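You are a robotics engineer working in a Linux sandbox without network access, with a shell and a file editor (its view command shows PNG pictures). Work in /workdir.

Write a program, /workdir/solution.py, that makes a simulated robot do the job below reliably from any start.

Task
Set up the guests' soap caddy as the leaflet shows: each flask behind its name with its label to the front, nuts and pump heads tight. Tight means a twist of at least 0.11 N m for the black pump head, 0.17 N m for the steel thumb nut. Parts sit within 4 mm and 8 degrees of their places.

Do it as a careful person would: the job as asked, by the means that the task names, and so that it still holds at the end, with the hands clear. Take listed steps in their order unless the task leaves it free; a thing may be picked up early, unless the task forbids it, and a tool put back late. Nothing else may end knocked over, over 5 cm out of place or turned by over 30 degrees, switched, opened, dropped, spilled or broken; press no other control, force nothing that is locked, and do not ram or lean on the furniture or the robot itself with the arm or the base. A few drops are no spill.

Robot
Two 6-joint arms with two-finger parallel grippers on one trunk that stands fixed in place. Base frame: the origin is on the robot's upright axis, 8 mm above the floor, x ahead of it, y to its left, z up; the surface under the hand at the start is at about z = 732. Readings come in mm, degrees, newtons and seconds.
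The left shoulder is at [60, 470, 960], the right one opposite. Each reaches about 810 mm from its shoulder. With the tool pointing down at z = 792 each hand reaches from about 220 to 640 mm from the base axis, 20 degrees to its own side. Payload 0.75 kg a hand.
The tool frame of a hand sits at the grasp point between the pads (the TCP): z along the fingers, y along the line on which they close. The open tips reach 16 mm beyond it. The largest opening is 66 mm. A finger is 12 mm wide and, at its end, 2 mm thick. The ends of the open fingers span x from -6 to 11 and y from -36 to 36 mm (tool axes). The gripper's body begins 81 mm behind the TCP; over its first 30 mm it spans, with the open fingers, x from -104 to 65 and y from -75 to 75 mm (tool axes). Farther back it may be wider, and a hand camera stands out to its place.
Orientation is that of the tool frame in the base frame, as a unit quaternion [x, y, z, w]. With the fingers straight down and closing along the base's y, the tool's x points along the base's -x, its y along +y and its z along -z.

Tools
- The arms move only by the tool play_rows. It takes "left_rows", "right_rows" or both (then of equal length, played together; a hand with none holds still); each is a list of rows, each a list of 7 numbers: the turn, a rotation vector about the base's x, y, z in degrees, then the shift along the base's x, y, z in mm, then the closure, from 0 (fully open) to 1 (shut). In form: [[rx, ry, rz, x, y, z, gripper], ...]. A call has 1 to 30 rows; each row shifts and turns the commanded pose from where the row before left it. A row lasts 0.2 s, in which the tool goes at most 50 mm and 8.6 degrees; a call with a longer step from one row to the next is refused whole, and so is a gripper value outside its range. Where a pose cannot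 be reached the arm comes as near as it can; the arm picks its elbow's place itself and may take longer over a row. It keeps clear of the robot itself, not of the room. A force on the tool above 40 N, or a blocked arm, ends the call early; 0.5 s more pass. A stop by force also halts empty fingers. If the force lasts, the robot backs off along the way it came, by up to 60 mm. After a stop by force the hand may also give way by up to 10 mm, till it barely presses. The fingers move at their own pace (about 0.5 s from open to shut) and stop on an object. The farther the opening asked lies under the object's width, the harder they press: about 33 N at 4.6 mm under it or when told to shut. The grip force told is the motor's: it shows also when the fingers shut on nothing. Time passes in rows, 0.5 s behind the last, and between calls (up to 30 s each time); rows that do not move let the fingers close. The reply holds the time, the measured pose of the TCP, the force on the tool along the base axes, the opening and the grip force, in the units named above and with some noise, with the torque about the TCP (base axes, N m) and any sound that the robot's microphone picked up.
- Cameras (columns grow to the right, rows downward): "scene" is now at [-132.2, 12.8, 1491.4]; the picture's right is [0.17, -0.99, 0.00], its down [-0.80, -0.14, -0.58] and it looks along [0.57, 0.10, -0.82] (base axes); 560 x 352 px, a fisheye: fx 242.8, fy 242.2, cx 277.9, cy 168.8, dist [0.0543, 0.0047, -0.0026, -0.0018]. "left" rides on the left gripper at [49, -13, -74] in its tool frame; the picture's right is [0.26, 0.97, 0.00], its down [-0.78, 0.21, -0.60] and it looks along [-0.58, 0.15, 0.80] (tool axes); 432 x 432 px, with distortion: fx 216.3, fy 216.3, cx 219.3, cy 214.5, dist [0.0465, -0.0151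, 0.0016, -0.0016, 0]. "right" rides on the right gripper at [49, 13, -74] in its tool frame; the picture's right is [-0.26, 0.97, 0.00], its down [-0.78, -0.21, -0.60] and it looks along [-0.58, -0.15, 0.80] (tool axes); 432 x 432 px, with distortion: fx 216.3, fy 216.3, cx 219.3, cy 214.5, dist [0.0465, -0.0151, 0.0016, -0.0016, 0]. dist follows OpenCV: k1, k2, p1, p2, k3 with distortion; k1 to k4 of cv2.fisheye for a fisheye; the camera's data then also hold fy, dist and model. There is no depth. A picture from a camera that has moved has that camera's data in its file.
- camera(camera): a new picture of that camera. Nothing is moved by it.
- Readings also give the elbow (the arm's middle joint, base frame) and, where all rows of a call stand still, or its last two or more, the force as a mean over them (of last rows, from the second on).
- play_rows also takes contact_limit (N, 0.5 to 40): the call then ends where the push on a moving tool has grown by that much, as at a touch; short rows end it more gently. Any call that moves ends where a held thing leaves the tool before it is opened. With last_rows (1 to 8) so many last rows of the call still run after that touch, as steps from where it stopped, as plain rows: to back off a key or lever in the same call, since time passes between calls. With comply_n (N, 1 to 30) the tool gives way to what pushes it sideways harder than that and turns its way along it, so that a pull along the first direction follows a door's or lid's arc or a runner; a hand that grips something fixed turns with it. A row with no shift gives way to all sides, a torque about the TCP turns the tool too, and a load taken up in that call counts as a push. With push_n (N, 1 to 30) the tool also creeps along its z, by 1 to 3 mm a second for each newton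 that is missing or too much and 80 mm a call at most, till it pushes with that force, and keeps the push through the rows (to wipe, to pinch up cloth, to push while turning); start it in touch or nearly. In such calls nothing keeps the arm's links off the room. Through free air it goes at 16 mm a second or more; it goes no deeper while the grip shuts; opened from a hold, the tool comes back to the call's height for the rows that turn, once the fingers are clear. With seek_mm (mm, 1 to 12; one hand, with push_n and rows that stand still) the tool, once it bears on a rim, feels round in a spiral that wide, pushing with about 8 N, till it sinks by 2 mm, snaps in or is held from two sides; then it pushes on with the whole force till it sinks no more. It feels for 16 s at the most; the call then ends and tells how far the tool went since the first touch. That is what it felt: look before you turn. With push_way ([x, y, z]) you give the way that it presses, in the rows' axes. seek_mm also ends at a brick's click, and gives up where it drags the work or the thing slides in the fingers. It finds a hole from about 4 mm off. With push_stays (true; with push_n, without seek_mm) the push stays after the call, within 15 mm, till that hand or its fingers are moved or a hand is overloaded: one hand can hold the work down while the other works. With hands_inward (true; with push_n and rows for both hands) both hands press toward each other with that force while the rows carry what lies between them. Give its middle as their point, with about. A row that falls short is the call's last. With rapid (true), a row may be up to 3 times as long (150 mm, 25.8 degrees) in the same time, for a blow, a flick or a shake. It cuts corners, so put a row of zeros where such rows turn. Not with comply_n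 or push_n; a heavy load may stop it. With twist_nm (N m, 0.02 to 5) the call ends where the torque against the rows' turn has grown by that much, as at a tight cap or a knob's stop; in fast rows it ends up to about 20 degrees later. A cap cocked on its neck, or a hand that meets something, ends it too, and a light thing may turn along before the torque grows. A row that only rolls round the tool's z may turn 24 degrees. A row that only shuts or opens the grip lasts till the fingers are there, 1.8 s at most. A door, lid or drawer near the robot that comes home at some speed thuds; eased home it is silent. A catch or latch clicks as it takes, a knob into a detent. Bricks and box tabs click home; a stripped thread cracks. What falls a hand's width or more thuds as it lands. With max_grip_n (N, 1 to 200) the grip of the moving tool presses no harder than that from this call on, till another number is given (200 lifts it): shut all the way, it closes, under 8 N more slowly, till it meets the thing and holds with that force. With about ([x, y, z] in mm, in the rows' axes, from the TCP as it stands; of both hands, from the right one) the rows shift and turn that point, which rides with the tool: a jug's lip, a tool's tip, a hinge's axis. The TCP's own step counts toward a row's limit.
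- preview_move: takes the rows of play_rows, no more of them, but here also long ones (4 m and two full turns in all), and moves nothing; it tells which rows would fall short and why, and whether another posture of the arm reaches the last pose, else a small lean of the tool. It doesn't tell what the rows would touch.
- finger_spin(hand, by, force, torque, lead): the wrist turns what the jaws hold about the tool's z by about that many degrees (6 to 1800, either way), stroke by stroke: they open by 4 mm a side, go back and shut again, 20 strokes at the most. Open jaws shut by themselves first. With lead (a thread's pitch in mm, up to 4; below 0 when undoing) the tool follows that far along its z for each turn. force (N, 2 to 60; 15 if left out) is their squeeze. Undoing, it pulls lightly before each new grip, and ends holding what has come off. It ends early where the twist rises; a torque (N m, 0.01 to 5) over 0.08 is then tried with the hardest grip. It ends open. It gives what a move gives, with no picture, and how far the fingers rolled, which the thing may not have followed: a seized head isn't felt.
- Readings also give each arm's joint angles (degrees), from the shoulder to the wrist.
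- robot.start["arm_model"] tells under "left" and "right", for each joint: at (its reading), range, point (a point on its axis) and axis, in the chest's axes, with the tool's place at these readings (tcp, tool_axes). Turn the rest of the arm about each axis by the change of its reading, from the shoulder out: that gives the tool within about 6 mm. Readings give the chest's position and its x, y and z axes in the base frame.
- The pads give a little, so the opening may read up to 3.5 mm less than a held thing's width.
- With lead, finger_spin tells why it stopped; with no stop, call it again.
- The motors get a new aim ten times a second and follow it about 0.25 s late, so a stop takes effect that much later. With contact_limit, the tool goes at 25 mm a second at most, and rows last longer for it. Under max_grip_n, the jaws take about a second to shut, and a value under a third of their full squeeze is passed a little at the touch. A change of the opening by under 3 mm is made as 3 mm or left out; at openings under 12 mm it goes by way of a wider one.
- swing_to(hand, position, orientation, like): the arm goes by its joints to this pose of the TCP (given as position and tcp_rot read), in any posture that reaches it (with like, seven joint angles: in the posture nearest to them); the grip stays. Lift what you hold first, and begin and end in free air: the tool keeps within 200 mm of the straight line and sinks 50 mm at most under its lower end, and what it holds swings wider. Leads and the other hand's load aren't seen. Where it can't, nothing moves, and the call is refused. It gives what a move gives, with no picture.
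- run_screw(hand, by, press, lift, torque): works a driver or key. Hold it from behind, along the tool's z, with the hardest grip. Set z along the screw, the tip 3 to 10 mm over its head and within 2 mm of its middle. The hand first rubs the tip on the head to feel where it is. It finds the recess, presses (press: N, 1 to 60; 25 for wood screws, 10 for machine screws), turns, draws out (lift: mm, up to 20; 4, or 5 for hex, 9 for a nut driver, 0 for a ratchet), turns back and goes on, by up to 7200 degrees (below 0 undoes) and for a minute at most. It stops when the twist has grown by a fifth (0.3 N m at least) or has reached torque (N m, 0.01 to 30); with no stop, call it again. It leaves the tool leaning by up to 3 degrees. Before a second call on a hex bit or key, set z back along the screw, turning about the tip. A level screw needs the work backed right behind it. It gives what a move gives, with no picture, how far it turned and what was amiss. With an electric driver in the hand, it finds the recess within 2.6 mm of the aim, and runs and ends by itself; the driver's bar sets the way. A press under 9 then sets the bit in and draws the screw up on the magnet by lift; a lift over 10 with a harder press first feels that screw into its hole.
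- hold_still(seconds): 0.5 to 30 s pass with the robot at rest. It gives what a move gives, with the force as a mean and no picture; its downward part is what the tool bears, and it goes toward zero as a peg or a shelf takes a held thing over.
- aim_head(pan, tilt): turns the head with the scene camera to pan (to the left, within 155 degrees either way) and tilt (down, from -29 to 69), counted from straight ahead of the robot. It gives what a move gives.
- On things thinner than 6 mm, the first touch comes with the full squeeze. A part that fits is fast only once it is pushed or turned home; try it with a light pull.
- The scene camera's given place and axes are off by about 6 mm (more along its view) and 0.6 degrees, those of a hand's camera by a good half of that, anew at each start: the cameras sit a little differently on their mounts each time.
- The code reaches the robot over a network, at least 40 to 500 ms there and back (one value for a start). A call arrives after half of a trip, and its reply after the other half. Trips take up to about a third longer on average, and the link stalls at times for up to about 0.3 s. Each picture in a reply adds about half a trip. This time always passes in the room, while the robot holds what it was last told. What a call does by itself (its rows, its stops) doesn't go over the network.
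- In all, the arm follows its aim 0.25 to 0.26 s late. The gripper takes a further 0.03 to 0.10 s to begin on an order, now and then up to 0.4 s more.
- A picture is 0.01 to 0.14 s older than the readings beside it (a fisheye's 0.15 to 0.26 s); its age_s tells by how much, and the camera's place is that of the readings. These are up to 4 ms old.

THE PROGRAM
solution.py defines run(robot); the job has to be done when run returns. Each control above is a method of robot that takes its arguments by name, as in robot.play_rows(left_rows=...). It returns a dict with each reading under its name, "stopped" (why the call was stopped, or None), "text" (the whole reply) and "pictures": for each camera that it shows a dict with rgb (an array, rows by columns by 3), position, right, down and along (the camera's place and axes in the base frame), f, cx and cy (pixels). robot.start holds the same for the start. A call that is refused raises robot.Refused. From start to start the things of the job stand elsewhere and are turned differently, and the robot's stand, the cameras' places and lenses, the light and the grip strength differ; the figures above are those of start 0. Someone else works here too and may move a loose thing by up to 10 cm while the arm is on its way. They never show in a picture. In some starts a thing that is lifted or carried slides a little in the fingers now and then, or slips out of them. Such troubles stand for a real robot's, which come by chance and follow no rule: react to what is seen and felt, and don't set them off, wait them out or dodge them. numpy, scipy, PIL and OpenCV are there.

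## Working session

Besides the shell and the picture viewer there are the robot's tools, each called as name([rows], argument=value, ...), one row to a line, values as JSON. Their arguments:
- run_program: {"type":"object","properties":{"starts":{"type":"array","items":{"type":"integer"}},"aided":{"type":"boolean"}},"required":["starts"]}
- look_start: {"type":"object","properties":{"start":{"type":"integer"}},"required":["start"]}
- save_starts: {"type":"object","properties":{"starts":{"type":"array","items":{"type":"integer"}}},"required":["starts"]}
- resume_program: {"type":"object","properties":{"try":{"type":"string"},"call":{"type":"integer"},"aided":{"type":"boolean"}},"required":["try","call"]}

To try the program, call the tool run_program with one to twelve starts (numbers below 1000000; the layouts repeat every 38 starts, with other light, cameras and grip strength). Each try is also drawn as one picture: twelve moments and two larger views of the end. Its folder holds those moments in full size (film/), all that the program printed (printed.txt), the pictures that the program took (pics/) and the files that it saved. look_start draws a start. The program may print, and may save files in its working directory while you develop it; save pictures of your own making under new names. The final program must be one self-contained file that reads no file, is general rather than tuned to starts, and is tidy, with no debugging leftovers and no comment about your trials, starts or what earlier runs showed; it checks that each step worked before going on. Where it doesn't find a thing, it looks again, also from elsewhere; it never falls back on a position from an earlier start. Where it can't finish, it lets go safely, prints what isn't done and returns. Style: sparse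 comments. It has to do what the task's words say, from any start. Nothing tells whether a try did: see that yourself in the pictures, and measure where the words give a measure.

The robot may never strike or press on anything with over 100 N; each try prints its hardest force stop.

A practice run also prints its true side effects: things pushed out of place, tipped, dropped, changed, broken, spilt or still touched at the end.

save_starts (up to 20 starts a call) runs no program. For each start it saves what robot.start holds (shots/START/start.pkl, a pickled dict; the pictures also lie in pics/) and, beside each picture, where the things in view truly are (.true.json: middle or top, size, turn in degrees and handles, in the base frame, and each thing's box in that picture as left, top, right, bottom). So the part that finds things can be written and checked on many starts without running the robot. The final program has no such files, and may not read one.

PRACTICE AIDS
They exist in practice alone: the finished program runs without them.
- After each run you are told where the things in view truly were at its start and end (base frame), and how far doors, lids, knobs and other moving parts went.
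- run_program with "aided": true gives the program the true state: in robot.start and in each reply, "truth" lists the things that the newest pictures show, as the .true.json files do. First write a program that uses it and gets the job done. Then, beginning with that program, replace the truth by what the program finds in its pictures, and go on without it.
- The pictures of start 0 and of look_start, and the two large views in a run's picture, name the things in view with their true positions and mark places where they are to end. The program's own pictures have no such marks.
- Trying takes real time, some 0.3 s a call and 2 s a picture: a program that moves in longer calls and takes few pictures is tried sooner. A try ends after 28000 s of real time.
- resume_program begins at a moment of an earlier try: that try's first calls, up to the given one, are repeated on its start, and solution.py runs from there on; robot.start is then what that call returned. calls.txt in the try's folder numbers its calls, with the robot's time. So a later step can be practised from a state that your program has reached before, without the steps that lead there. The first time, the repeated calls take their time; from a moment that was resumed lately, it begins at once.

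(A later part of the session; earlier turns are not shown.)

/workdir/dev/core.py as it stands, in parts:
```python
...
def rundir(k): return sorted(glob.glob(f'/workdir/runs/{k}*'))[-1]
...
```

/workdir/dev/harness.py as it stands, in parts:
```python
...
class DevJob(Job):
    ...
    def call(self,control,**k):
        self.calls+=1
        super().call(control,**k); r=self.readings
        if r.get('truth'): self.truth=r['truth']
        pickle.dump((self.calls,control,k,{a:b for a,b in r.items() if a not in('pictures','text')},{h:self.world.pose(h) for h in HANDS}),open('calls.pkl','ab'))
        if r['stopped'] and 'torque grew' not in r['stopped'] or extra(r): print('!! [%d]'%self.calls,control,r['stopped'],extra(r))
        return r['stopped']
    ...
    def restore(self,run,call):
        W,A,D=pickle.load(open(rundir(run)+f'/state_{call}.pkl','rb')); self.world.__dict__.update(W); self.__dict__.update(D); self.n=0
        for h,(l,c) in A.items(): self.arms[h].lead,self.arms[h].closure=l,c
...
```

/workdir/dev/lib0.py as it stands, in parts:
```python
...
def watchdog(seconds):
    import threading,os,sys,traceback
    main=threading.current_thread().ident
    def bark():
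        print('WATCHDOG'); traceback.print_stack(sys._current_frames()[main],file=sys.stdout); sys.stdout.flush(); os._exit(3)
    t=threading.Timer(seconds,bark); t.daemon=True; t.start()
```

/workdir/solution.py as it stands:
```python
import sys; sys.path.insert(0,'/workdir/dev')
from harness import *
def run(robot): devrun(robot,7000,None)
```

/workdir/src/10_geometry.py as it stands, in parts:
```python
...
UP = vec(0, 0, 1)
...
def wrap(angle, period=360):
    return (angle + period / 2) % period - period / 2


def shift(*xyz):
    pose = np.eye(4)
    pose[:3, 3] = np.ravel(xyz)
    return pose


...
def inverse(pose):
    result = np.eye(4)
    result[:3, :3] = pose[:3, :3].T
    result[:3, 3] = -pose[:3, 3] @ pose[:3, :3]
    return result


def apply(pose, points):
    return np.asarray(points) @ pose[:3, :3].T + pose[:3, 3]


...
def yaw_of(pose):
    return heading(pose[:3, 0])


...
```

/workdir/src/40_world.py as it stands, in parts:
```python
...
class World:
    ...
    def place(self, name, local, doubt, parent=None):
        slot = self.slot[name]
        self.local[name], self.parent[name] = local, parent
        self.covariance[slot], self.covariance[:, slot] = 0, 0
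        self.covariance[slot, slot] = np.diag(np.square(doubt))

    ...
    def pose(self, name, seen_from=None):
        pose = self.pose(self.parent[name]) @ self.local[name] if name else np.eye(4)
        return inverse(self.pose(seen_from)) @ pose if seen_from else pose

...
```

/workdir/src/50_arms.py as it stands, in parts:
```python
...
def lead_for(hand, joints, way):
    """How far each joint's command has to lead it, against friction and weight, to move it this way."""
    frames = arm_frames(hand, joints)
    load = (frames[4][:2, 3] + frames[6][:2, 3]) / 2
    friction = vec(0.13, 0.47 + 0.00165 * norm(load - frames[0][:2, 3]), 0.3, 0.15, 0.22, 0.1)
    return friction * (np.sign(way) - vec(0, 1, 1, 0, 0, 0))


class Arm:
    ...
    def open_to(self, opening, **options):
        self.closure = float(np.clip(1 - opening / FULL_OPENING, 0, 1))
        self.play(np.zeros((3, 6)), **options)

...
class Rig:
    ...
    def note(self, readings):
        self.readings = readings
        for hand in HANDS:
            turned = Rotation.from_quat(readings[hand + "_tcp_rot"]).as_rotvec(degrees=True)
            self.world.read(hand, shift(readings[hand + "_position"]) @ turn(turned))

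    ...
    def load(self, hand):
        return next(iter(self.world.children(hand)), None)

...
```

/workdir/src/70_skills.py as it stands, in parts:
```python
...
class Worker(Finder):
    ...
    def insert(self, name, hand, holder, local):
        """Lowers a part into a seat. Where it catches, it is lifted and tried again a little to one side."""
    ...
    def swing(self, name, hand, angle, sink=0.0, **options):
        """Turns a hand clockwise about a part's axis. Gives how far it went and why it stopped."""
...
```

```bash
cd /workdir; cat src/25_parts.py; cat dev/core.py; cat dev/show.py
```

```text
# ---------------------------------------------------------------- the parts
# In each part's own frame x runs along its length, -y is its front and z is up.

COLOURS = ("teal", "pink", "orange")
FLASKS = tuple(colour + " flask" for colour in COLOURS)
NUTS = ("first nut", "second nut")
PUMPS = ("first pump", "second pump", "third pump")
SLOTS, POSTS, ROW = (-62, 0, 62), (-112, 112), 25.25
BASE, FLOOR, RIM_TOP, POCKET_TOP, POST_TOP, STUD_TOP = 8, 10, 15.5, 44.3, 131, 146
FLASK_TOP, PLATE_TOP, NUT_TOP, REST_TOP, STAND_TOP = 142, 6, 16, 14, 114

# start: height at which it takes; angle: from there to its seat; snug, firm: twists in N m.
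Thread = namedtuple("Thread", "start pitch angle snug firm")
THREADS = {"nut": Thread(143, 1, 2160, 0.12, 0.22), "pump": Thread(134, 3, 720, 0.15, 0.2)}

# The leaflet's steps; within a step the order is free. yaws: the ways in which a part may face.
Task = namedtuple("Task", "title parts holder local yaws")
STEPS = [[Task("drip dish", ["dish"], "caddy", shift(0, -31.1, FLOOR), (0, 180))],
         [Task(flask, [flask], "caddy", shift(x, ROW, FLOOR), (0,)) for flask, x in zip(FLASKS, SLOTS)],
         [Task("lock plate", ["plate"], "caddy", shift(0, ROW, POST_TOP), (0, 180))],
         [Task(side + " thumb nut", NUTS, "caddy", shift(x, ROW, THREADS["nut"].start), range(0, 360, 30))
          for side, x in zip(HANDS, POSTS)],
         [Task("pump head on the " + flask, PUMPS, flask, shift(0, 0, THREADS["pump"].start), (2,)) for flask in FLASKS]]


def caddy_solids():
    def walls(outer, inner, height):
        return Solid(box(*outer, (1, height)), holes=[Solid(box(*inner, (1, height)))], top="black top")

    solids = [Solid(box(126, 55, (0, BASE))), walls((89.5, (-54, -8)), (86.5, (-51, -11.3)), RIM_TOP)]
    for x, colour in zip(SLOTS, COLOURS):
        solids.append(walls(*[((x - k, x + k), (ROW - k, ROW + k)) for k in (26.6, 24.6)], POCKET_TOP))
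        solids.append(Solid(box((x - 23.5, x + 23.5), (ROW - 26.8, ROW - 26.6), (36, 43.3)), colour, drawn=False))
    for x in POSTS:
        solids.append(Solid(lathe([(6.1, 1), (6.1, POST_TOP - 0.7)], x, ROW), "post", top="silver"))
        solids.append(Solid(lathe([(2.6, POST_TOP - 3), (2.6, STUD_TOP)], x, ROW, 12), "post", top="silver"))
    return solids


def flask_solids(colour):
    body = np.r_[rounded(16, 16, [(4.5, 0), (6.5, 3), (6.5, 111), (5.2, 115)]), rounded(8, 8, [(5, 121.5)])]
    return [Solid(body, colour),
            Solid(lathe([(11.9, 119), (11.9, FLASK_TOP - 0.3)]), colour),
            Solid(lathe([(9, FLASK_TOP - 3), (9, FLASK_TOP - 0.1)])),
            Solid(box(17.6, (-22.7, -20), (44, 100)), "label")]


def pump_solids():
    ring = lathe([(2.8, 0)], sides=8)[:, [0, 2, 1]]
    knee = ring + [0, -23.3, 42.3]
    return [Solid(lathe([(15.9, 0), (15.9, 14.2), (5, 24)])),
            Solid(lathe([(3.6, 22), (3.6, 39)], sides=10)),
            Solid(lathe([(10.4, 37.3), (10.4, 46.2), (8.9, 47.7)])),
            Solid(np.r_[ring + [0, -5, 42.8], knee]),
            Solid(np.r_[knee, apply(turn(45, 0, 0), 0.85 * ring) + [0, -28.2, 38.6]]),
            Solid(lathe([(2.1, -98), (2.1, 0)], sides=8), "grey")]


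def finger_solids():
    """The finger on the tool's +y side when the jaws are shut."""
    knuckle = box((-22.2, 20.3), (6, 24.8), (-39.8,))
    bulge = [(16.8 + 10.3 * np.cos(a), y, -49 + 10.3 * np.sin(a))
             for a in np.linspace(-np.pi / 2, np.pi / 4, 6) for y in (7.8, 26.2)]
    return [Solid(np.r_[box((-1, 8.6), (0.4, 0.6), (16.3,)), knuckle]),
            Solid(np.r_[knuckle, box((-27.8,), (7.8, 26.3), (-56.6,)), bulge], drawn=False),
            Solid(box((-17.9, 18.8), (7.8, 26.3), (-71.7, -56.6)), drawn=False)]


SHAPES = {
    "caddy": caddy_solids(),
    "dish": [Solid(rounded(80, 13, [(5, 0), (5, 13.5)]), "table", top="steel")],
    "plate": [Solid(box(124, 21.1, (0, PLATE_TOP)), "table", top="silver", holes=[
        Solid(lathe([(r, 0), (r, PLATE_TOP)], x)) for r, places in ((13.5, SLOTS), (3.7, POSTS)) for x in places])],
    "rest": [Solid(box((x - 5, x + 5), 26, (0, REST_TOP - 0.5)), "table") for x in (-90, 90)]
    + [Solid(box(86, 6, (0, 4)), "table")],
    "stand": [Solid(box(95, 40, (0, 5)), "grey"), Solid(box(89, 15.3, (106, STAND_TOP)), "grey"),
              Solid(box((-89, -84), 15, (1, 108)), "grey"), Solid(box((84, 89), 15, (1, 108)), "grey")],
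    "leaflet": [Solid(np.r_[box(210, (-96.5, -93), (3,)), box(210, (57, 60), (265,))], "paper"),
                Solid(np.r_[box(200, (-90, 96.5), (0,)), box(200, (55,), (250,))], "grey", drawn=False)],
    **{flask: flask_solids(colour) for flask, colour in zip(FLASKS, COLOURS)},
    **dict.fromkeys(NUTS, [Solid(lathe([(11.5, 6), (11.5, NUT_TOP - 1), (10.85, NUT_TOP)]), "knurl", top="silver"),
                           Solid(lathe([(7.3, 0), (7.3, 6.5)]), "knurl")]),
    **dict.fromkeys(PUMPS, pump_solids()),
}
LYING = {"pump": [shift(0, 0, 18) @ turn(0, 99, 0) @ spin(roll) for roll in (20, 160)],
         "flask": [shift(0, 0, 22.5) @ turn(0, 90, 0) @ spin(roll) for roll in range(0, 360, 90)]}
FINGERS = {side: [Solid(s.points * [1, side, 1], drawn=s.drawn) for s in finger_solids()] for side in (-1, 1)}
HAND = [Solid(box(22, 75, (-108, -79))), Solid(box((-38, 24), 27, (-230, -81))), Solid(box((-106, -35), 23, (-135, -100))),
        Solid(np.r_[box((20, 65), 28, (-111, -81)), box((42, 56), 22, (-72,))])]
LINK = [Solid(box(35, 35, (-30, 330)))]
PLATFORM = [Solid(box((-200, 175), 610, (770, 834)))]
CAMERA_MOUNT = {"left": shift(48.3, -12.55, -74.45) @ turn(-31.2, -23.98, 72.4),
                "right": shift(49.5, 13.3, -73.35) @ turn(-25.72, -33.3, 100.8)}
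FULL_OPENING = 66
PAD = vec(3.5, 0, 8)


def finger_bodies(tool, opening):
    return [(solids, tool @ shift(0, side * opening / 2, 0)) for side, solids in FINGERS.items()]
import glob,sys,os
os.environ.setdefault('OPENBLAS_NUM_THREADS','1')
sys.path.insert(0,'/workdir/dev')
import pickle,time,json
from lib0 import loadshots,scatter,watchdog,extra
for _f in sorted(glob.glob('/workdir/src/*.py')):
    exec(compile(open(_f).read(),_f,'exec'))
np.set_printoptions(suppress=True,linewidth=200,precision=1)
cv2.setNumThreads(1)
def rundir(k): return sorted(glob.glob(f'/workdir/runs/{k}*'))[-1]
def draw(pic,marks=(),size=(432,432),roi=None,gam=0.6,text=''):
    im=(255*(pic.rgb[...,::-1]/255.)**gam).astype(np.uint8).copy()
    m=(pic.free<.5); im[m,0]=np.minimum(im[m,0].astype(int)+25,255)
    H,W=im.shape[:2]; x0,y0,x1,y1=0,0,W,H
    if roi is not None:
        lo,hi=roi.min(0),roi.max(0); c=(lo+hi)/2; asp=size[0]/size[1]; w=min(max(hi[0]-lo[0]+16,(hi[1]-lo[1]+16)*asp),W,H*asp); h=w/asp
        x0=int(np.clip(c[0]-w/2,0,W-w)); y0=int(np.clip(c[1]-h/2,0,H-h)); x1=x0+int(w); y1=y0+int(h)
    sc=np.array(size)/[x1-x0,y1-y0]
    im=cv2.resize(im[y0:y1,x0:x1],size,interpolation=cv2.INTER_CUBIC)
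    for px,good in marks:
        for p,g in zip(px,good):
            q=((p-[x0,y0]+.5)*sc-.5)
            cv2.circle(im,(int(q[0]*8),int(q[1]*8)),8 if sc[0]>2.2 else 3,(0,255,0) if g>.3 else (0,0,255),-1,cv2.LINE_AA,3)
    if not pic.fisheye: im=im[::-1,::-1].copy()
    for i,t in enumerate(text.split('\n')):
        cv2.putText(im,t,(3,14+15*i),0,.45,(0,0,0),3); cv2.putText(im,t,(3,14+15*i),0,.45,(0,255,255),1)
    return im
def montage(ims,nc,fn='/workdir/pics/m.png'):
    ims=list(ims)
    while len(ims)%nc: ims.append(ims[0]*0)
    cv2.imwrite(fn,np.vstack([np.hstack(ims[i:i+nc]) for i in range(0,len(ims),nc)]))
KIND={'black bottle caddy':'caddy','steel drip dish':'dish','silver lock plate':'plate','grey plate rest':'rest','grey drying stand':'stand','teal shampoo flask':'teal flask','pink conditioner flask':'pink flask','orange shower gel flask':'orange flask','steel thumb nut':'nut','black pump head':'pump'}
def tpose(t):
    p=shift(*t['centre'])@spin(t['yaw'])
    return p@shift(0,7,25) if 'pump' in t['name'] else p@shift(0,0,-t['size'][2]/2)
def true_poses(T):
    out={}; n={'nut':list(NUTS),'pump':list(PUMPS)}
    for t in T:
        k=KIND.get(t['name'])
        if k: out[n[k].pop(0) if k in n else k]=tpose(t)
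    return out
from core import *
S=loadshots(rundir(sys.argv[1])+'/shots.pkl'); idx=eval(sys.argv[2]); sz=int(sys.argv[3]) if len(sys.argv)>3 else 432; nc=int(sys.argv[4]) if len(sys.argv)>4 else 4; opt=sys.argv[5] if len(sys.argv)>5 else ''
ims=[]
for i in idx:
    if i>=len(S): break
    s=S[i]; p=Picture(s['hand'],s['pic'],None); p.free=np.unpackbits(s['free']).reshape(p.free.shape)*1.
    roi=np.concatenate([m[0] for m in s['marks']]) if 'z' in opt and s['marks'] else np.array([[130,110],[310,290]]) if 'c' in opt else None
    ims.append(draw(p,[] if 'n' in opt else s['marks'],(sz,sz),roi,text=f"{s['n']} {s['tag']}"))
montage(ims,nc); print(len(S))
```

```bash
cd /workdir; cat > dev/calls.py <<'EOF'
from core import *
def load_calls(run):
    out=[]; f=open(rundir(run)+'/calls.pkl','rb')
    while True:
        try: out.append(pickle.load(f))
        except EOFError: return out
if __name__=='__main__':
    a,b=int(sys.argv[2]),int(sys.argv[3])
    for n,c,k,r,P in load_calls(sys.argv[1]):
        if a<=n<=b:
            h='left' if 'left_rows' in k or k.get('hand')=='left' else 'right'
            rows=np.array(k.get(h+'_rows',[[0]*7]))
            print(n,h[0],len(rows),rows[:,:6].sum(0),round(rows[-1,6],2),{x:y for x,y in k.items() if 'rows' not in x},'P',apply(P[h],PAD),'w',r[h+'_grip_width'],'F',r[h+'_wrist_force'],'T',r[h+'_torque'][2],(r['stopped'] or '')[:50])
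EOF
cd dev; python3 calls.py 041_start384 396 414 | sed -E 's/  +/ /g'; echo;  python3 calls.py 041_start382 530 540 | sed -E 's/  +/ /g'; python3 calls.py 041_start383 377 386 | sed -E 's/  +/ /g'
```

```text
396 l 30 [ -3.6 -12.8 -212. -8.2 -2.1 -1.8] 1.0 {'twist_nm': 0.12} P [411.3 129.8 896.2] w 22.8 F [6.0, -4.2, 0.5] T 0.07 
397 l 6 [ 0.1 -2.4 -30.2 0.1 2. -0.3] 1.0 {'twist_nm': 0.12} P [411.3 129.6 896.1] w 22.8 F [6.6, -3.9, 0.5] T 0.05 
398 l 3 [0. 0. 0. 0. 0. 0.] 0.44 {} P [409.8 128.8 896.2] w 36.9 F [5.3, -5.7, -1.7] T 0.01 
399 l 30 [ 3.1 11.8 197.4 9.7 0.5 0.9] 0.44 {} P [411.6 129.5 895.9] w 36.9 F [5.1, -4.9, -1.1] T -0.01 
400 l 8 [-0.1 3.8 45.3 -1.1 2.5 -0.2] 0.44 {} P [410.7 129.7 897.2] w 36.9 F [7.5, -6.1, -0.4] T -0.02 
401 l 3 [ 0.5 0.1 -0.5 -1.8 0.3 -0.1] 0.44 {} P [410.1 130.6 897.7] w 36.9 F [6.0, -5.7, -0.9] T 0.07 
402 l 3 [-0.1 -0.6 0.1 0.5 -2.1 0. ] 0.44 {} P [410.3 129.7 897.7] w 36.9 F [5.7, -5.0, -1.1] T 0.01 
403 l 3 [0. 0. 0. 0. 0. 0.] 1.0 {} P [410.5 129.4 897.6] w 22.8 F [6.7, -6.6, -0.9] T 0.0 
404 l 30 [ -3.4 -13.3 -204.3 -7.3 -4. -0.6] 1.0 {'twist_nm': 0.12} P [408.9 128.7 896.3] w 23.1 F [5.5, -3.9, 0.2] T 0.16 
405 l 7 [ 0.2 -3. -37.5 1.7 4.3 -0.4] 1.0 {'twist_nm': 0.12} P [409.3 130.1 896.1] w 23.0 F [6.7, -7.0, 0.1] T 0.12 
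406 l 3 [0. 0. 0. 0. 0. 0.] 0.44 {} P [408.2 131. 896.3] w 36.9 F [-1.5, 2.0, -3.0] T 0.03 
407 l 30 [ 4. 11.9 204.7 7.9 -2.5 -0.4] 0.44 {} P [410.9 128.3 895.3] w 36.9 F [7.6, -6.7, -0.7] T -0.07 
408 l 7 [-0.1 3.1 37.8 -1. 2. -0.2] 0.44 {} P [410.4 128. 894. ] w 36.9 F [7.0, -6.7, -1.1] T -0.04 
410 l 3 [ 0.7 0. -0.2 -0.8 1.8 -0.2] 0.44 {} P [410.4 129.8 893.7] w 36.9 F [4.7, -3.6, -1.8] T 0.01 
411 l 3 [-0.3 -0.4 -0.5 0.7 -1.7 0.1] 0.44 {} P [410. 130.2 893.7] w 36.9 F [3.8, -3.1, -1.6] T 0.01 
412 l 3 [-0.2 -0.2 -0.2 0.2 -1.1 0. ] 0.44 {} P [410. 129.3 893.6] w 36.9 F [2.9, -2.4, -2.0] T 0.06 
413 l 3 [0. 0. 0. 0. 0. 0.] 1.0 {} P [410. 129.2 893.6] w 22.9 F [-2.3, 1.1, 0.0] T 0.07 
414 l 30 [ -2. -14.2 -203.8 -5.3 -3.3 -0.7] 1.0 {'twist_nm': 0.12} P [398.2 114.9 896.2] w 0.0 F [-2.0, -0.6, 0.1] T 0.01 stopped in row 29 (left hand): the held thing left

530 l 30 [ -5. 5. -204.7 -3.9 -5.8 -1.1] 1.0 {'twist_nm': 0.12} P [476.5 260.7 883.8] w 22.6 F [6.6, -3.3, -0.1] T 0.02 
531 l 7 [ -0.2 0.6 -37.6 -0.1 4. -0.3] 1.0 {'twist_nm': 0.12} P [476.4 261. 883.7] w 22.6 F [3.9, -2.8, 0.1] T 0.03 
532 l 3 [0. 0. 0. 0. 0. 0.] 0.44 {} P [476.4 261.4 883.9] w 37.4 F [-2.7, 1.5, -0.6] T -0.04 
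533 l 30 [ 7.2 -7.4 204.5 7.4 2. 1.5] 0.44 {} P [471.9 257.3 883.6] w 36.7 F [0.1, -4.5, -1.0] T -0.17 
534 l 7 [ 0.1 -0.7 37.9 -1.5 1.7 -0.2] 0.44 {} P [472.5 254.8 885.1] w 36.3 F [2.9, -6.7, 0.9] T -0.13 
535 l 3 [ 0.2 -0.6 1. 4.6 6.1 -0.4] 0.44 {} P [475.9 260.6 885.8] w 36.3 F [2.2, -4.8, 0.7] T -0.02 
536 l 3 [-0.1 -0.2 0.2 1.1 0.3 -0. ] 0.44 {} P [476.1 260.8 885.8] w 36.3 F [-1.3, -5.2, -0.8] T -0.08 
537 l 3 [-0.1 -0.2 0. 0.9 0.2 -0. ] 0.44 {} P [476.2 261.6 885.7] w 36.3 F [-2.1, -4.0, 0.1] T -0.07 
538 l 3 [-0.1 -0.2 -0.3 0.9 -0.4 -0. ] 0.44 {} P [478.7 262. 885.7] w 36.3 F [-4.5, -2.9, -0.1] T -0.06 
539 l 3 [ 0.3 0.5 -0. -2.4 -0.7 0. ] 0.44 {} P [478.6 262.1 885.6] w 36.3 F [2.8, -5.6, -0.3] T -0.12 
540 l 3 [0. 0. 0. 0. 0. 0.] 1.0 {} P [478.4 262.8 885.3] w 0.0 F [2.0, -3.4, -0.1] T -0.03 
377 l 7 [ 2.5 -0.8 -37.6 0.3 4.2 -0.3] 1.0 {'twist_nm': 0.12} P [413.9 236.6 884.2] w 22.8 F [8.0, -5.2, 0.3] T 0.06 
378 l 3 [0. 0. 0. 0. 0. 0.] 0.44 {} P [413.3 237. 884.2] w 36.8 F [4.3, -3.0, -2.3] T 0.02 
379 l 30 [ -8.7 -0.1 205. 8.2 0.8 1. ] 0.44 {} P [410.4 244.5 880.3] w 34.0 F [-0.5, 2.6, 0.0] T -0.17 
380 l 7 [-2.5 0.7 37.8 -1.5 1.8 -0.2] 0.44 {} P [409.8 234.7 883.2] w 35.6 F [0.3, -3.9, -1.1] T -0.03 
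381 l 3 [-0.3 -1.4 0.1 3.4 1.5 1.7] 0.44 {} P [412.5 235.5 883.5] w 35.2 F [0.8, -4.4, -1.0] T 0.01 
382 l 3 [-0.1 -0.1 -0.1 0.9 0.6 0. ] 0.44 {} P [412.5 235.6 883.5] w 35.2 F [-2.3, -3.8, -0.7] T -0.03 
383 l 3 [-0.1 -0.1 0.1 0.9 0.5 0. ] 0.44 {} P [412.6 235.7 883.5] w 35.6 F [-2.2, -3.9, -0.8] T -0.02 
384 l 3 [-0.1 -0.1 0.1 0.8 0.4 0. ] 0.44 {} P [415.6 236.6 883.9] w 35.2 F [-1.7, -3.1, -2.3] T -0.01 
385 l 3 [ 0.2 0.7 0. -4. -1.5 -0.2] 0.44 {} P [413.5 236.3 884.1] w 36.0 F [-1.2, -3.2, -1.1] T -0.08 
386 l 3 [0. 0. 0. 0. 0. 0.] 1.0 {} P [416. 237.6 885.4] w 0.0 F [5.2, -4.6, -0.1] T 0.01 
```

```bash
cd /workdir; cat dev/x_nut.py | cut -c1-220; grep -l finger_spin runs/*/calls.txt; ls runs | tr '\n' ' '
```

```text
import sys; sys.path.insert(0,'/workdir/dev')
from harness import *
def run(robot):
    watchdog(900)
    rig=DevRig(robot); w=rig.world; rig.seed(34)
    od=Arm.drive
    def drive(self,targets,**k):
        r=od(self,targets,**k); e=step_between(arm_frames(self.hand,targets[-1])[-1],w.reading[self.hand])
        print(f'    [{rig.calls}] miss',e,'lead',self.lead.round(2).tolist()); return r
    for h in HANDS: rig.arms[h].follow([shift(300,350*SIDE[h],1080)@DOWNWARD]); rig.gauge_camera(h)
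    l=rig.arms['left']; l.follow([shift(380,150,1030)@DOWNWARD]); rig.look('left',['caddy','plate',*FLASKS])
    l.follow([shift(380,90,950)@spin(-70)@turn(0,-50,0)@DOWNWARD])
    h='right'; a=rig.arms[h]
    a.follow([shift(380,-170,1030)@DOWNWARD]); rig.look(h,['caddy','plate','stand',*PUMPS,*NUTS])
    nut=min(NUTS,key=lambda n:w.pose(n)[0,3])
    at=lambda n,p,yaw=45:shift(apply(w.pose(n),p))@spin(yaw)@DOWNWARD
    Y=175
    a.follow([at(nut,(0,0,270),90),at(nut,(0,0,270),Y),at(nut,(0,0,110),Y)]); rig.look(h,['caddy','stand',nut])
    a.open_to(45)
    if a.follow([at(nut,(0,0,50),Y)],pace=10): return
    if rig.look(h,['stand',nut])[1][nut].score<.3:
        a.follow([raised(a.tool,200)]); a.follow([shift(300,-420,1050)@spin(Y)@DOWNWARD]); rig.refind(nut)
        a.follow([at(nut,(0,0,270),Y),at(nut,(0,0,110),Y)]); rig.look(h,['stand',nut]); a.follow([at(nut,(0,0,50),Y)],pace=10); rig.look(h,['stand',nut])
    a.settle(at(nut,(0,0,35),Y)); a.settle(at(nut,(0,0,20),Y)); rig.look(h,['stand',nut]); rig.st(h)
    a.open_to(0); rig.st(h,'shut'); w.loosen(nut,(1,1,1,2,2,.5)); w.attach(nut,h); print(w.local[nut][:3,3])
    a.follow([raised(a.tool,60)]); rig.look(h,[nut]); print(w.local[nut][:3,3],w.local[nut][:3,2]*57)
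    a.follow([raised(a.tool,160)])
    def over(z):
        g=at('caddy',(112,ROW,z)); return shift(apply(w.pose('caddy'),(112,ROW,z))-apply(g,w.local[nut][:3,3]))@g
    a.follow([over(200)]); rig.look(h,['caddy',nut])
    a.follow([over(170)]); rig.look(h,['caddy',nut]); rig.look('left',['caddy'])
    a.settle(over(160),w.local[nut][:3,3]); rig.look(h,['caddy',nut])
    a.settle(over(151),w.local[nut][:3,3],.4); rig.look(h,['caddy',nut]); rig.look('left',['caddy'])
    for z in(147,144,141,138):
        a.follow([over(z)],care=.8,touching=True); rig.st(h); print(w.pose(nut,'caddy')[:3,3])
    rig.look(h,['caddy',nut]); rig.look('left',['caddy'])
    for i in range(4):
        r=rig.call('finger_spin',hand=h,by=360,force=20,torque=.25,lead=1.25); rig.st(h,'spin'); print(w.pose(nut,'caddy')[:3,3],a.joints); rig.look(h,['caddy']); print([t for t in rig.truth if 'nut' in t['name'] and t['
        if r['stopped']: break
    a.open_to(60); a.follow([raised(a.tool,80)]); rig.look(h,['caddy']); rig.look('left',['caddy'])
runs/012_start34/calls.txt
runs/013_start34/calls.txt
runs/015_start34/calls.txt
runs/016_start34/calls.txt
003_start6 004_start1 005_start1 006_start0 006_start18 006_start5 007_start35 008_start12 008_start13 008_start17 008_start33 008_start9 009_start34 010_start34 011_start34 012_start34 013_start34 014_start12 014_start13 014_start34 015_start34 016_start34 017_start34 018_start13 018_start34 019_start34 020_start13 021_start34 022_start34 023_start34 024_start34 025_start34 026_start34 027_start34 028_start34 029_start34 030_start34 031_start380 031_start381 031_start382 031_start383 031_start384 031_start385 031_start386 031_start387 031_start388 031_start389 031_start390 031_start391 032_start394 032_start395 032_start397 032_start399 032_start406 032_start407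 032_start408 032_start411 032_start412 032_start413 032_start415 032_start417 038_start380 038_start384 038_start386 039_start34 039_start380 039_start384 039_start386 039_start397 039_start413 040_start380 041_start380 041_start381 041_start382 041_start383 041_start384 041_start386 
```

```bash
cd /workdir; for f in runs/0[0-3]*/printed.txt runs/03*/log.txt; do n=$(grep -c -E "FIRM|STOP" $f); [ $n -gt 0 ] && echo $f $n; done; grep -h -E "FIRM|STOP" runs/030*/printed.txt runs/038*/log.txt runs/038*/printed.txt 2>/dev/null| cut -c1-150 | head -40
```

```text
runs/029_start34/printed.txt 2
runs/030_start34/printed.txt 17
runs/038_start380/printed.txt 3
runs/038_start384/printed.txt 8
  [368] stroke first nut l0 w22.3  240/242 sum 2185 STOP Tz -0.09 F [2.2, -2.8, 0.1] pad [4.7 0.9 8.9]
  [375] stroke first nut l0 w22.9 FIRM 27/28 sum 2211  Tz 0.16 F [-8.4, 6.8, 4.4] pad [ 1.   1.5 11.2]
  [382] stroke first nut l0 w22.9  2/242 sum 2214 STOP Tz -0.19 F [6.0, -3.6, 6.8] pad [ 0.3  0.9 10.9]
  [390] stroke first nut l0 w22.7 FIRM 3/28 sum 2217 STOP Tz -0.17 F [0.7, -0.1, 0.7] pad [-0.2  0.2  9.8]
  [396] stroke first nut l0 w22.9 FIRM 2/28 sum 2219 STOP Tz -0.2 F [2.7, -2.9, 2.6] pad [-0.4  0.1 12.4]
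  [511] stroke second nut r0 w22.7  200/242 sum 2183 STOP Tz -0.21 F [-5.3, -4.7, 0.4] pad [-0.   1.8  8.5]
  [517] stroke second nut r0 w22.9 FIRM 1/28 sum 2184 STOP Tz -0.22 F [-0.7, 1.2, -0.7] pad [-0.9  1.  11. ]
  [524] stroke second nut r0 w22.7 FIRM 22/28 sum 2206 STOP Tz -0.24 F [5.4, 5.9, 3.6] pad [-0.6  0.5  9.9]
  [630] stroke first pump l0 w30.8  5/240 sum 721 STOP Tz -0.12 F [-3.2, 3.8, -0.2] pad [-0.6 -0.4 12.2]
  [641] stroke first pump l0 w30.4 FIRM 6/28 sum 727 STOP Tz -0.01 F [-1.7, 2.4, 0.5] pad [-0.3  0.5  8. ]
  [652] stroke first pump l0 w30.4 FIRM 1/28 sum 728 STOP Tz -0.02 F [-1.7, 1.8, -0.6] pad [-0.5 -0.   8. ]
  [771] stroke second pump r30 w30.8  79/112 sum 723 STOP Tz -0.06 F [4.6, 7.6, 5.9] pad [ 0.2  1.2 12.1]
  [781] stroke second pump r38 w30.8 FIRM 2/28 sum 725 STOP Tz -0.13 F [-12.4, -9.2, -4.0] pad [ 0.6 -0.2 13.5]
  [793] stroke second pump r38 w31.1 FIRM 0/28 sum 725 STOP Tz -0.07 F [-8.4, -7.4, -4.0] pad [-0.1 -0.4 13. ]
  [875] stroke third pump r10 w30.8  119/135 sum 726 STOP Tz -0.05 F [5.9, 7.1, 2.9] pad [ 0.3  0.9 10.8]
  [885] stroke third pump r30 w30.6 FIRM 1/28 sum 728 STOP Tz 0.01 F [-5.2, -3.8, -0.7] pad [ 0.  -1.1 11.1]
  [896] stroke third pump r30 w30.6 FIRM 1/28 sum 729 STOP Tz -0.12 F [-7.4, -5.3, -0.5] pad [ 0.2 -1.2 12. ]
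  [770] stroke second nut r0 w22.7  128/242 sum 2186 STOP Tz -0.16 F [1.0, 1.5, 1.2] pad [ 0.5 -0.9 10. ]
  [777] stroke second nut r0 w22.7 FIRM 11/18 sum 2197 STOP Tz -0.11 F [-2.9, -2.9, 3.7] pad [-0.1  0.4  7.5]
  [783] stroke second nut r0 w22.7 FIRM 9/18 sum 2206 STOP Tz -0.16 F [-4.8, -3.8, 0.2] pad [-0.6 -0.8 12.8]
  [381] stroke first nut l0 w22.8  200/242 sum 2190 STOP Tz -0.14 F [0.6, -1.4, -0.3] pad [-1.2 -0.8  9.8]
  [388] stroke first nut l0 w22.8 FIRM 17/18 sum 2207  Tz 0.17 F [-5.5, 6.5, 2.7] pad [-0.8 -0.4 10.7]
  [396] stroke first nut l0 w23.1  4/242 sum 2211 STOP Tz -0.15 F [4.3, -2.3, 6.6] pad [ 0.5  0.5 10.5]
  [404] stroke first nut l0 w22.8 FIRM 18/18 sum 2229  Tz 0.17 F [-8.6, 9.1, 2.0] pad [-0.2  0.2 10. ]
  [411] stroke first nut l0 w23.0  8/242 sum 2236 STOP Tz -0.19 F [3.7, -0.6, 4.4] pad [-0.1  0.2 10.6]
  [419] stroke first nut l0 w22.8 FIRM 17/18 sum 2254  Tz 0.19 F [-1.8, 2.2, -0.7] pad [ 0.4  1.3 11.5]
  [426] stroke first nut l0 w23.2  4/242 sum 2258 STOP Tz -0.17 F [4.5, -2.8, 7.4] pad [-0.5 -0.9 10.9]
  [434] stroke first nut l0 w22.8 FIRM 17/18 sum 2275  Tz 0.14 F [-4.7, 4.0, -1.0] pad [-0.2  0.9  9.3]grep: runs/03*/log.txt: No such file or directory
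bash: [: -gt: unary operator expected
```

```bash
cd /workdir; cat > dev/x_tight.py <<'EOF'
import sys; sys.path.insert(0,'/workdir/dev')
from harness import *
def run(robot):
    watchdog(900); job=DevJob(robot); job.restore('041_start384',322); h='left'; a=job.arms[h]; w=job.world; nut='second nut'
    a.closure=1.; a.lead=lead_for(h,a.joints,0)
    w.place(nut,shift(apply(inverse(w.pose('caddy'))@a.tool,PAD)-10*UP),np.zeros(6),'caddy')
    y0=yaw_of(a.tool); tot=[1996,y0]
    def st(tag):
        r=job.readings; y=yaw_of(a.tool); tot[0]+=wrap(tot[1]-y-20)+20; tot[1]=y
        print(tag,'hand %.1f'%tot[0],[t['yaw'] for t in job.truth if 'bottle caddy' in t['name'] or 'nut' in t['name'] and t['centre'][2]>850],'T',r[h+'_torque'],'F',r[h+'_wrist_force'],r[h+'_grip_width'],r[h+'_grip_force'],(r['stopped'] or '')[:150])
    job.swing(nut,h,146,0.5,touching=True); st('run'); print(job.readings['text'][:1500])
    for k in range(22):
        job.swing(nut,h,3,0,touching=True,pace=3); st('step')
    a.open_to(37); st('open')
EOF
cp dev/x_tight.py solution.py; grep -n "def wrap" -A4 src/10_geometry.py; sed -n 400,405p runs/041_start384/calls.txt | cut -c1-150
```

```text
38:def wrap(angle, period=360):
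39-    return (angle + period / 2) % period - period / 2
40-
41-
42-def shift(*xyz):
400 808.9 s play_rows
401 810.3 s play_rows
402 811.6 s play_rows
403 813.3 s play_rows
404 822.1 s play_rows
405 824.3 s play_rows
```

resume_program(try="041_start384", call=403, aided=true)

```text
start 384: the program ran to its end; ended at 885 s after 24 calls; force stops 0; side effects: none; picture: runs/042_start384/film.png
truly, at the start (base frame, mm): black bottle caddy middle [415.0, 8.0, 822.0], turned -74.0 degrees; steel drip dish middle [337.0, 338.0, 756.0], turned -99.0 degrees; teal shampoo flask middle [514.0, 197.0, 820.0], turned -97.0 degrees; pink conditioner flask middle [452.0, 298.0, 820.0], turned 95.0 degrees; orange shower gel flask middle [424.0, 204.0, 820.0], turned 28.0 degrees; silver lock plate middle [251.0, 21.0, 766.0], turned -104.0 degrees; steel thumb nut middle [304.0, -217.0, 757.0], turned -136.0 degrees; steel thumb nut middle [413.0, -330.0, 757.0], turned -102.0 degrees; black pump head middle [546.0, -212.0, 838.0], turned -115.0 degrees; black pump head middle [520.0, -268.0, 838.0], turned -115.0 degrees; black pump head middle [494.0, -324.0, 838.0], turned -115.0 degrees; grey drying stand middle [526.0, -271.0, 806.0], turned -115.0 degrees; grey plate rest middle [251.0, 21.0, 756.0], turned -104.0 degrees; notebook middle [740.0, -324.0, 756.0], turned -7.0 degrees
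truly, at the end (base frame, mm): black bottle caddy middle [451.0, -37.0, 822.0], turned -83.0 degrees; steel drip dish middle [420.0, -40.0, 766.0], turned -83.0 degrees; teal shampoo flask middle [469.0, 28.0, 830.0], turned -83.0 degrees; pink conditioner flask middle [475.0, -33.0, 830.0], turned -83.0 degrees; orange shower gel flask middle [483.0, -95.0, 830.0], turned -84.0 degrees; silver lock plate middle [476.0, -35.0, 883.0], turned -83.0 degrees; steel thumb nut middle [413.0, -330.0, 757.0], turned -102.0 degrees; black pump head middle [546.0, -212.0, 838.0], turned -115.0 degrees; black pump head middle [520.0, -268.0, 838.0], turned -115.0 degrees; black pump head middle [494.0, -324.0, 838.0], turned -115.0 degrees; grey drying stand middle [526.0, -271.0, 806.0], turned -115.0 degrees
-0.02, -0.13, 0.02]
right_grip_width: 66.0
right_grip_force: 0.1
right_joint angles: [13.3, -27.9, 0.0, 109.2, 1.2, 98.4, 17.2]
right_elbow: [-24.8, -490.1, 1252.9]
left joints allow a turn about the tool's z of: [120.0, -220.0]
chest position: [0.2, -0.3, 960.0]
chest axes: [[1.0, 0.0, -0.0002], [0.0, 1.0, 0.0001], [0.0002, -0.0001, 1.0]]
head pan, tilt: [-0.1, 50.0]
!! [324] play_rows stopped in row 4 (left hand): the held thing left the tool; the commanded pose is now the measured one []
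step hand 2079.2 [-83.0, -77.0] T [-0.11, -0.09, 0.03] F [-8.5, 8.8, -2.5] 0.0 18.8 stopped in row 4 (left hand): the held thing left the tool; the commanded pose is now the measured one
step hand 2082.4 [-83.0, -77.0] T [-0.01, 0.1, 0.03] F [5.2, -6.0, -0.6] 0.0 19.2 
step hand 2085.6 [-83.0, -77.0] T [0.14, 0.1, 0.0] F [9.6, -12.3, 0.9] 0.0 18.4 
step hand 2088.6 [-83.0, -77.0] T [0.1, 0.08, -0.02] F [9.8, -11.9, 1.0] 0.0 18.9 
step hand 2091.6 [-83.0, -77.0] T [0.19, 0.09, 0.01] F [7.5, -11.0, 1.4] 0.0 18.5 
step hand 2094.8 [-83.0, -77.0] T [0.08, 0.14, -0.02] F [7.5, -11.2, 2.2] 0.0 19.1 
step hand 2098.0 [-83.0, -77.0] T [0.17, 0.04, 0.0] F [7.1, -11.2, 1.8] 0.0 19.2 
step hand 2101.0 [-83.0, -77.0] T [0.17, 0.11, 0.02] F [6.5, -10.3, 2.6] 0.0 19.1 
step hand 2104.0 [-83.0, -77.0] T [0.1, 0.03, 0.01] F [6.2, -11.2, 1.6] 0.0 18.8 
step hand 2107.2 [-83.0, -77.0] T [0.15, 0.11, -0.01] F [5.3, -10.7, 2.6] 0.0 19.5 
step hand 2110.3 [-83.0, -77.0] T [0.12, 0.01, 0.0] F [4.5, -8.9, 1.6] 0.0 18.6 
step hand 2113.6 [-83.0, -77.0] T [0.05, 0.01, 0.03] F [4.1, -9.0, 1.8] 0.0 19.0 
step hand 2116.9 [-83.0, -77.0] T [0.17, 0.05, 0.01] F [4.0, -9.6, 3.3] 0.0 18.8 
step hand 2120.3 [-83.0, -77.0] T [0.16, 0.13, -0.03] F [3.0, -9.7, 3.4] 0.0 19.1 
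step hand 2123.7 [-83.0, -77.0] T [0.18, -0.01, -0.03] F [3.4, -8.7, 3.5] 0.0 18.4 
step hand 2127.3 [-83.0, -77.0] T [0.13, 0.0, 0.02] F [3.8, -8.4, 3.1] 0.0 18.6 
step hand 2130.9 [-83.0, -77.0] T [0.15, 0.01, -0.03] F [3.8, -8.6, 4.2] 0.0 19.0 
step hand 2134.5 [-83.0, -77.0] T [0.07, -0.02, -0.01] F [2.0, -8.0, 4.4] 0.0 18.9 
step hand 2138.2 [-83.0, -77.0] T [0.21, 0.01, -0.05] F [2.7, -8.2, 5.5] 0.0 18.8 
step hand 2141.6 [-83.0, -77.0] T [0.2, 0.01, 0.0] F [1.4, -7.5, 5.5] 0.0 18.9 
step hand 2145.1 [-83.0, -77.0] T [0.0, -0.02, 0.03] F [1.0, -7.5, 5.3] 0.0 18.1 
step hand 2148.8 [-83.0, -77.0] T [-0.15, -0.02, 0.07] F [0.9, -6.6, 4.7] 0.0 18.7 
open hand 2149.1 [-83.0, -77.0] T [-0.08, 0.04, 0.03] F [1.8, -7.0, 4.4] 37.0 0.2
```

```bash
cd /workdir; head -c 1500 runs/042_start384/printed.txt; cd dev; python3 calls.py 042_start384 323 325 | sed -E 's/  +/ /g'; sed -n 400,407p ../runs/042_start384/calls.txt; wc -l ../runs/041_start384/calls.txt; tail -3 ../runs/041_start384/log.txt
```

```text
run hand 2096.1 [-73.0, -100.0] T [-0.25, -0.21, 0.01] F [10.8, -11.3, 0.4] 22.8 24.0 
time: 818.9
left_position: [402.7, 120.1, 909.3]
left_tcp_rot: [0.741, 0.672, -0.014, 0.006]
left_wrist_force: [10.8, -11.3, 0.4]
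left_mean force: [11.33, -11.48, 0.23]
left_torque: [-0.25, -0.21, 0.01]
left_grip_width: 22.8
left_grip_force: 24.0
left_joint angles: [44.9, 29.5, 0.0, 76.6, 1.8, 73.4, -51.2]
left_elbow: [200.9, 329.1, 1191.9]
right_position: [263.7, -417.7, 1098.6]
right_tcp_rot: [0.032, 0.999, 0.01, 0.0]
right_wrist_force: [3.9, 1.6, 2.5]
right_mean force: [3.79, 1.78, 2.01]
right_torque: [-0.02, -0.13, 0.02]
right_grip_width: 66.0
right_grip_force: 0.1
right_joint angles: [13.3, -27.9, 0.0, 109.2, 1.2, 98.4, 17.2]
right_elbow: [-24.8, -490.1, 1252.9]
left joints allow a turn about the tool's z of: [120.0, -220.0]
chest position: [0.2, -0.3, 960.0]
chest axes: [[1.0, 0.0, -0.0002], [0.0, 1.0, 0.0001], [0.0002, -0.0001, 1.0]]
head pan, tilt: [-0.1, 50.0]
!! [324] play_rows stopped in row 4 (left hand): the held thing left the tool; the commanded pose is now the measured one []
step hand 2079.2 [-83.0, -77.0] T [-0.11, -0.09, 0.03] F [-8.5, 8.8, -2.5] 0.0 18.8 stopped in row 4 (left hand): the held thing left the tool; the commanded pose is now the measured one
step hand 2082.4 [-83.0, -77.0] T [-0.01, 0.1, 0.03] F [5.2, -6.0, -0.6] 0.0 19.2 
step hand 2085.6 [-83.0, -77.0] T [0.14, 0.1, 0.0] F [9.6, -12.3, 0.9] 0.0 18.4 
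step hand 2088.6 [-83.0, -77.0] T [0.1, 0.08, -0.02] F 323 l 24 [ 0.4 -9.3 -145.9 -9.8 -1. 0.8] 1.0 {} P [407.3 130.7 898.3] w 22.8 F [10.8, -11.3, 0.4] T 0.01 
324 l 18 [ -1.1 2.8 39.7 131.1 -260.7 -139.6] 1.0 {} P [467.6 53.1 895.3] w 0.0 F [-8.5, 8.8, -2.5] T 0.03 stopped in row 4 (left hand): the held thing left 
325 l 11 [ -2.1 -1.9 -3.1 -18.9 -13. 26.3] 1.0 {} P [450.1 40.3 903.6] w 0.0 F [5.2, -6.0, -0.6] T 0.03 
400 808.9 s play_rows
401 810.3 s play_rows
402 811.6 s play_rows
403 813.3 s play_rows
404 818.9 s play_rows
405 821.1 s play_rows
406 824.1 s play_rows
407 827.1 s play_rows
820 ../runs/041_start384/calls.txt
** CHECKPOINT 815 t 1753.0 cpu 110 crash
Not done: left thumb nut, right thumb nut, pump head on the teal flask, pump head on the pink flask, pump head on the orange flask
** CHECKPOINT 819 t 1761.0 cpu 111 end
```

```bash
cd /workdir; sed -i "s/job.restore('041_start384',322); /job.restore('041_start384',322); job.note(robot.start); /; s/; print(job.readings\['text'\]\[:1500\])//" dev/x_tight.py; sed -i "s/'T',r\[h+'_torque'\],/'T',r[h+'_torque'][2],/" dev/x_tight.py; cp dev/x_tight.py solution.py
```

```text
(no output)
```

resume_program(try="041_start384", call=403, aided=true)

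```text
start 384: the program ran to its end; ended at 862 s after 24 calls; force stops 0; side effects: none; picture: runs/043_start384/film.png
truly, at the start (base frame, mm): black bottle caddy middle [415.0, 8.0, 822.0], turned -74.0 degrees; steel drip dish middle [337.0, 338.0, 756.0], turned -99.0 degrees; teal shampoo flask middle [514.0, 197.0, 820.0], turned -97.0 degrees; pink conditioner flask middle [452.0, 298.0, 820.0], turned 95.0 degrees; orange shower gel flask middle [424.0, 204.0, 820.0], turned 28.0 degrees; silver lock plate middle [251.0, 21.0, 766.0], turned -104.0 degrees; steel thumb nut middle [304.0, -217.0, 757.0], turned -136.0 degrees; steel thumb nut middle [413.0, -330.0, 757.0], turned -102.0 degrees; black pump head middle [546.0, -212.0, 838.0], turned -115.0 degrees; black pump head middle [520.0, -268.0, 838.0], turned -115.0 degrees; black pump head middle [494.0, -324.0, 838.0], turned -115.0 degrees; grey drying stand middle [526.0, -271.0, 806.0], turned -115.0 degrees; grey plate rest middle [251.0, 21.0, 756.0], turned -104.0 degrees; notebook middle [740.0, -324.0, 756.0], turned -7.0 degrees
truly, at the end (base frame, mm): black bottle caddy middle [405.0, 11.0, 822.0], turned -69.0 degrees; steel drip dish middle [377.0, -1.0, 766.0], turned -68.0 degrees; teal shampoo flask middle [405.0, 78.0, 830.0], turned -69.0 degrees; pink conditioner flask middle [428.0, 20.0, 830.0], turned -69.0 degrees; orange shower gel flask middle [450.0, -37.0, 830.0], turned -69.0 degrees; silver lock plate middle [429.0, 21.0, 883.0], turned -68.0 degrees; steel thumb nut middle [388.0, 125.0, 894.0], turned -103.0 degrees; steel thumb nut middle [413.0, -330.0, 757.0], turned -102.0 degrees; black pump head middle [546.0, -212.0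, 838.0], turned -115.0 degrees; black pump head middle [520.0, -268.0, 838.0], turned -115.0 degrees; black pump head middle [494.0, -324.0, 838.0], turned -115.0 degrees; grey plate rest middle [251.0, 21.0, 756.0], turned -104.0 degrees; soap caddy leaflet middle [694.0, 186.0, 882.0], turned -101.0 degrees; grey drying stand middle [526.0, -271.0, 806.0], turned -115.0 degrees
run hand 2141.7 [-74.0, -102.0] T 0.04 F [6.9, -5.6, -7.1] 22.8 24.0 
step hand 2144.9 [-72.0, -103.0] T 0.04 F [7.3, -8.5, -6.7] 23.0 24.2 
step hand 2148.1 [-71.0, -105.0] T 0.07 F [-3.4, 1.4, -11.1] 23.0 23.8 
step hand 2150.9 [-70.0, -107.0] T 0.06 F [-1.4, 1.2, -11.8] 22.6 23.9 
!! [327] play_rows stopped in row 4 (left hand): the held thing left the tool; the commanded pose is now the measured one []
step hand 2153.9 [-69.0, -103.0] T -0.02 F [0.3, -0.9, -0.1] 0.0 18.9 stopped in row 4 (left hand): the held thing left the tool; the commanded pose is now the measured one
step hand 2156.3 [-69.0, -103.0] T 0.02 F [0.2, 0.9, -3.6] 0.0 19.4 
step hand 2158.9 [-69.0, -103.0] T 0.02 F [6.5, -6.2, 0.6] 0.0 18.4 
step hand 2161.4 [-69.0, -103.0] T -0.03 F [4.2, -3.5, -1.4] 0.0 19.0 
step hand 2164.1 [-69.0, -103.0] T 0.02 F [4.0, -4.7, -1.7] 0.0 19.3 
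step hand 2167.0 [-69.0, -103.0] T 0.0 F [3.1, -3.2, -1.5] 0.0 18.8 
step hand 2169.6 [-69.0, -103.0] T 0.01 F [2.4, -5.5, -0.6] 0.0 19.2 
step hand 2172.2 [-69.0, -103.0] T 0.04 F [1.6, -0.7, -2.7] 0.0 19.0 
step hand 2174.9 [-69.0, -103.0] T -0.01 F [4.3, -4.5, -0.5] 0.0 18.6 
step hand 2177.5 [-69.0, -103.0] T 0.03 F [3.1, -3.3, -0.3] 0.0 19.1 
step hand 2180.2 [-69.0, -103.0] T 0.04 F [-4.5, 4.0, -2.3] 0.0 19.1 
step hand 2182.9 [-69.0, -103.0] T 0.01 F [-4.5, 3.2, -1.4] 0.0 19.1 
step hand 2185.7 [-69.0, -103.0] T 0.05 F [-4.7, 4.1, -1.2] 0.0 18.8 
step hand 2188.3 [-69.0, -103.0] T 0.05 F [-7.0, 5.7, -4.2] 0.0 18.5 
step hand 2190.7 [-69.0, -103.0] T 0.05 F [-7.2, 6.5, -3.5] 0.0 19.3 
step hand 2193.2 [-69.0, -103.0] T 0.05 F [-7.8, 6.8, -2.9] 0.0 19.4 
step hand 2195.7 [-69.0, -103.0] T 0.04 F [-6.1, 4.3, -1.6] 0.0 19.2 
step hand 2198.4 [-69.0, -103.0] T 0.07 F [-7.9, 7.2, -3.9] 0.0 19.1 
step hand 2201.4 [-69.0, -103.0] T 0.04 F [-6.5, 7.7, -4.0] 0.0 18.8 
open hand 2201.6 [-69.0, -103.0] T 0.04 F [-8.1, 6.8, -3.8] 37.0 0.1
```

```bash
cd /workdir; cat > dev/x_tight.py <<'EOF'
import sys; sys.path.insert(0,'/workdir/dev')
from harness import *
def run(robot):
    watchdog(900); job=DevJob(robot); job.restore('041_start384',322); job.note(robot.start); h='left'; a=job.arms[h]; w=job.world; nut='second nut'
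    a.closure=1.; a.lead=lead_for(h,a.joints,0)
    w.place(nut,shift(apply(inverse(w.pose('caddy'))@a.tool,PAD)-10*UP),np.zeros(6),'caddy')
    y0=yaw_of(a.tool); tot=[1996,y0]
    def st(tag):
        r=job.readings; y=yaw_of(a.tool); tot[0]+=wrap(tot[1]-y-20)+20; tot[1]=y
        print(tag,'%.1f'%tot[0],*[int(t['yaw']) for t in job.truth if 'bottle caddy' in t['name'] or 'nut' in t['name'] and t['centre'][2]>850],'T',r[h+'_torque'][2],'F',*np.round(r[h+'_wrist_force']).astype(int),r[h+'_grip_width'],r[h+'_grip_force'],(r['stopped'] or '')[:110])
    job.swing(nut,h,146,0.5,touching=True,care=0); st('run')
    for k in range(14):
        job.swing(nut,h,4,0,touching=True,pace=3,care=0); st('s')
    for t in (.04,.07,.1,.13,.16):
        a.open_to(32); a.open_to(0); st('regrip')
        job.swing(nut,h,8,0,touching=True,pace=3,care=0,twist_nm=t); st(str(t))
    a.open_to(32)
    job.call('finger_spin',hand=h,by=20,force=60,torque=.2,lead=1); st('spin'); print(job.readings['text'][:400])
EOF
cp dev/x_tight.py solution.py
```

```text
(no output)
```

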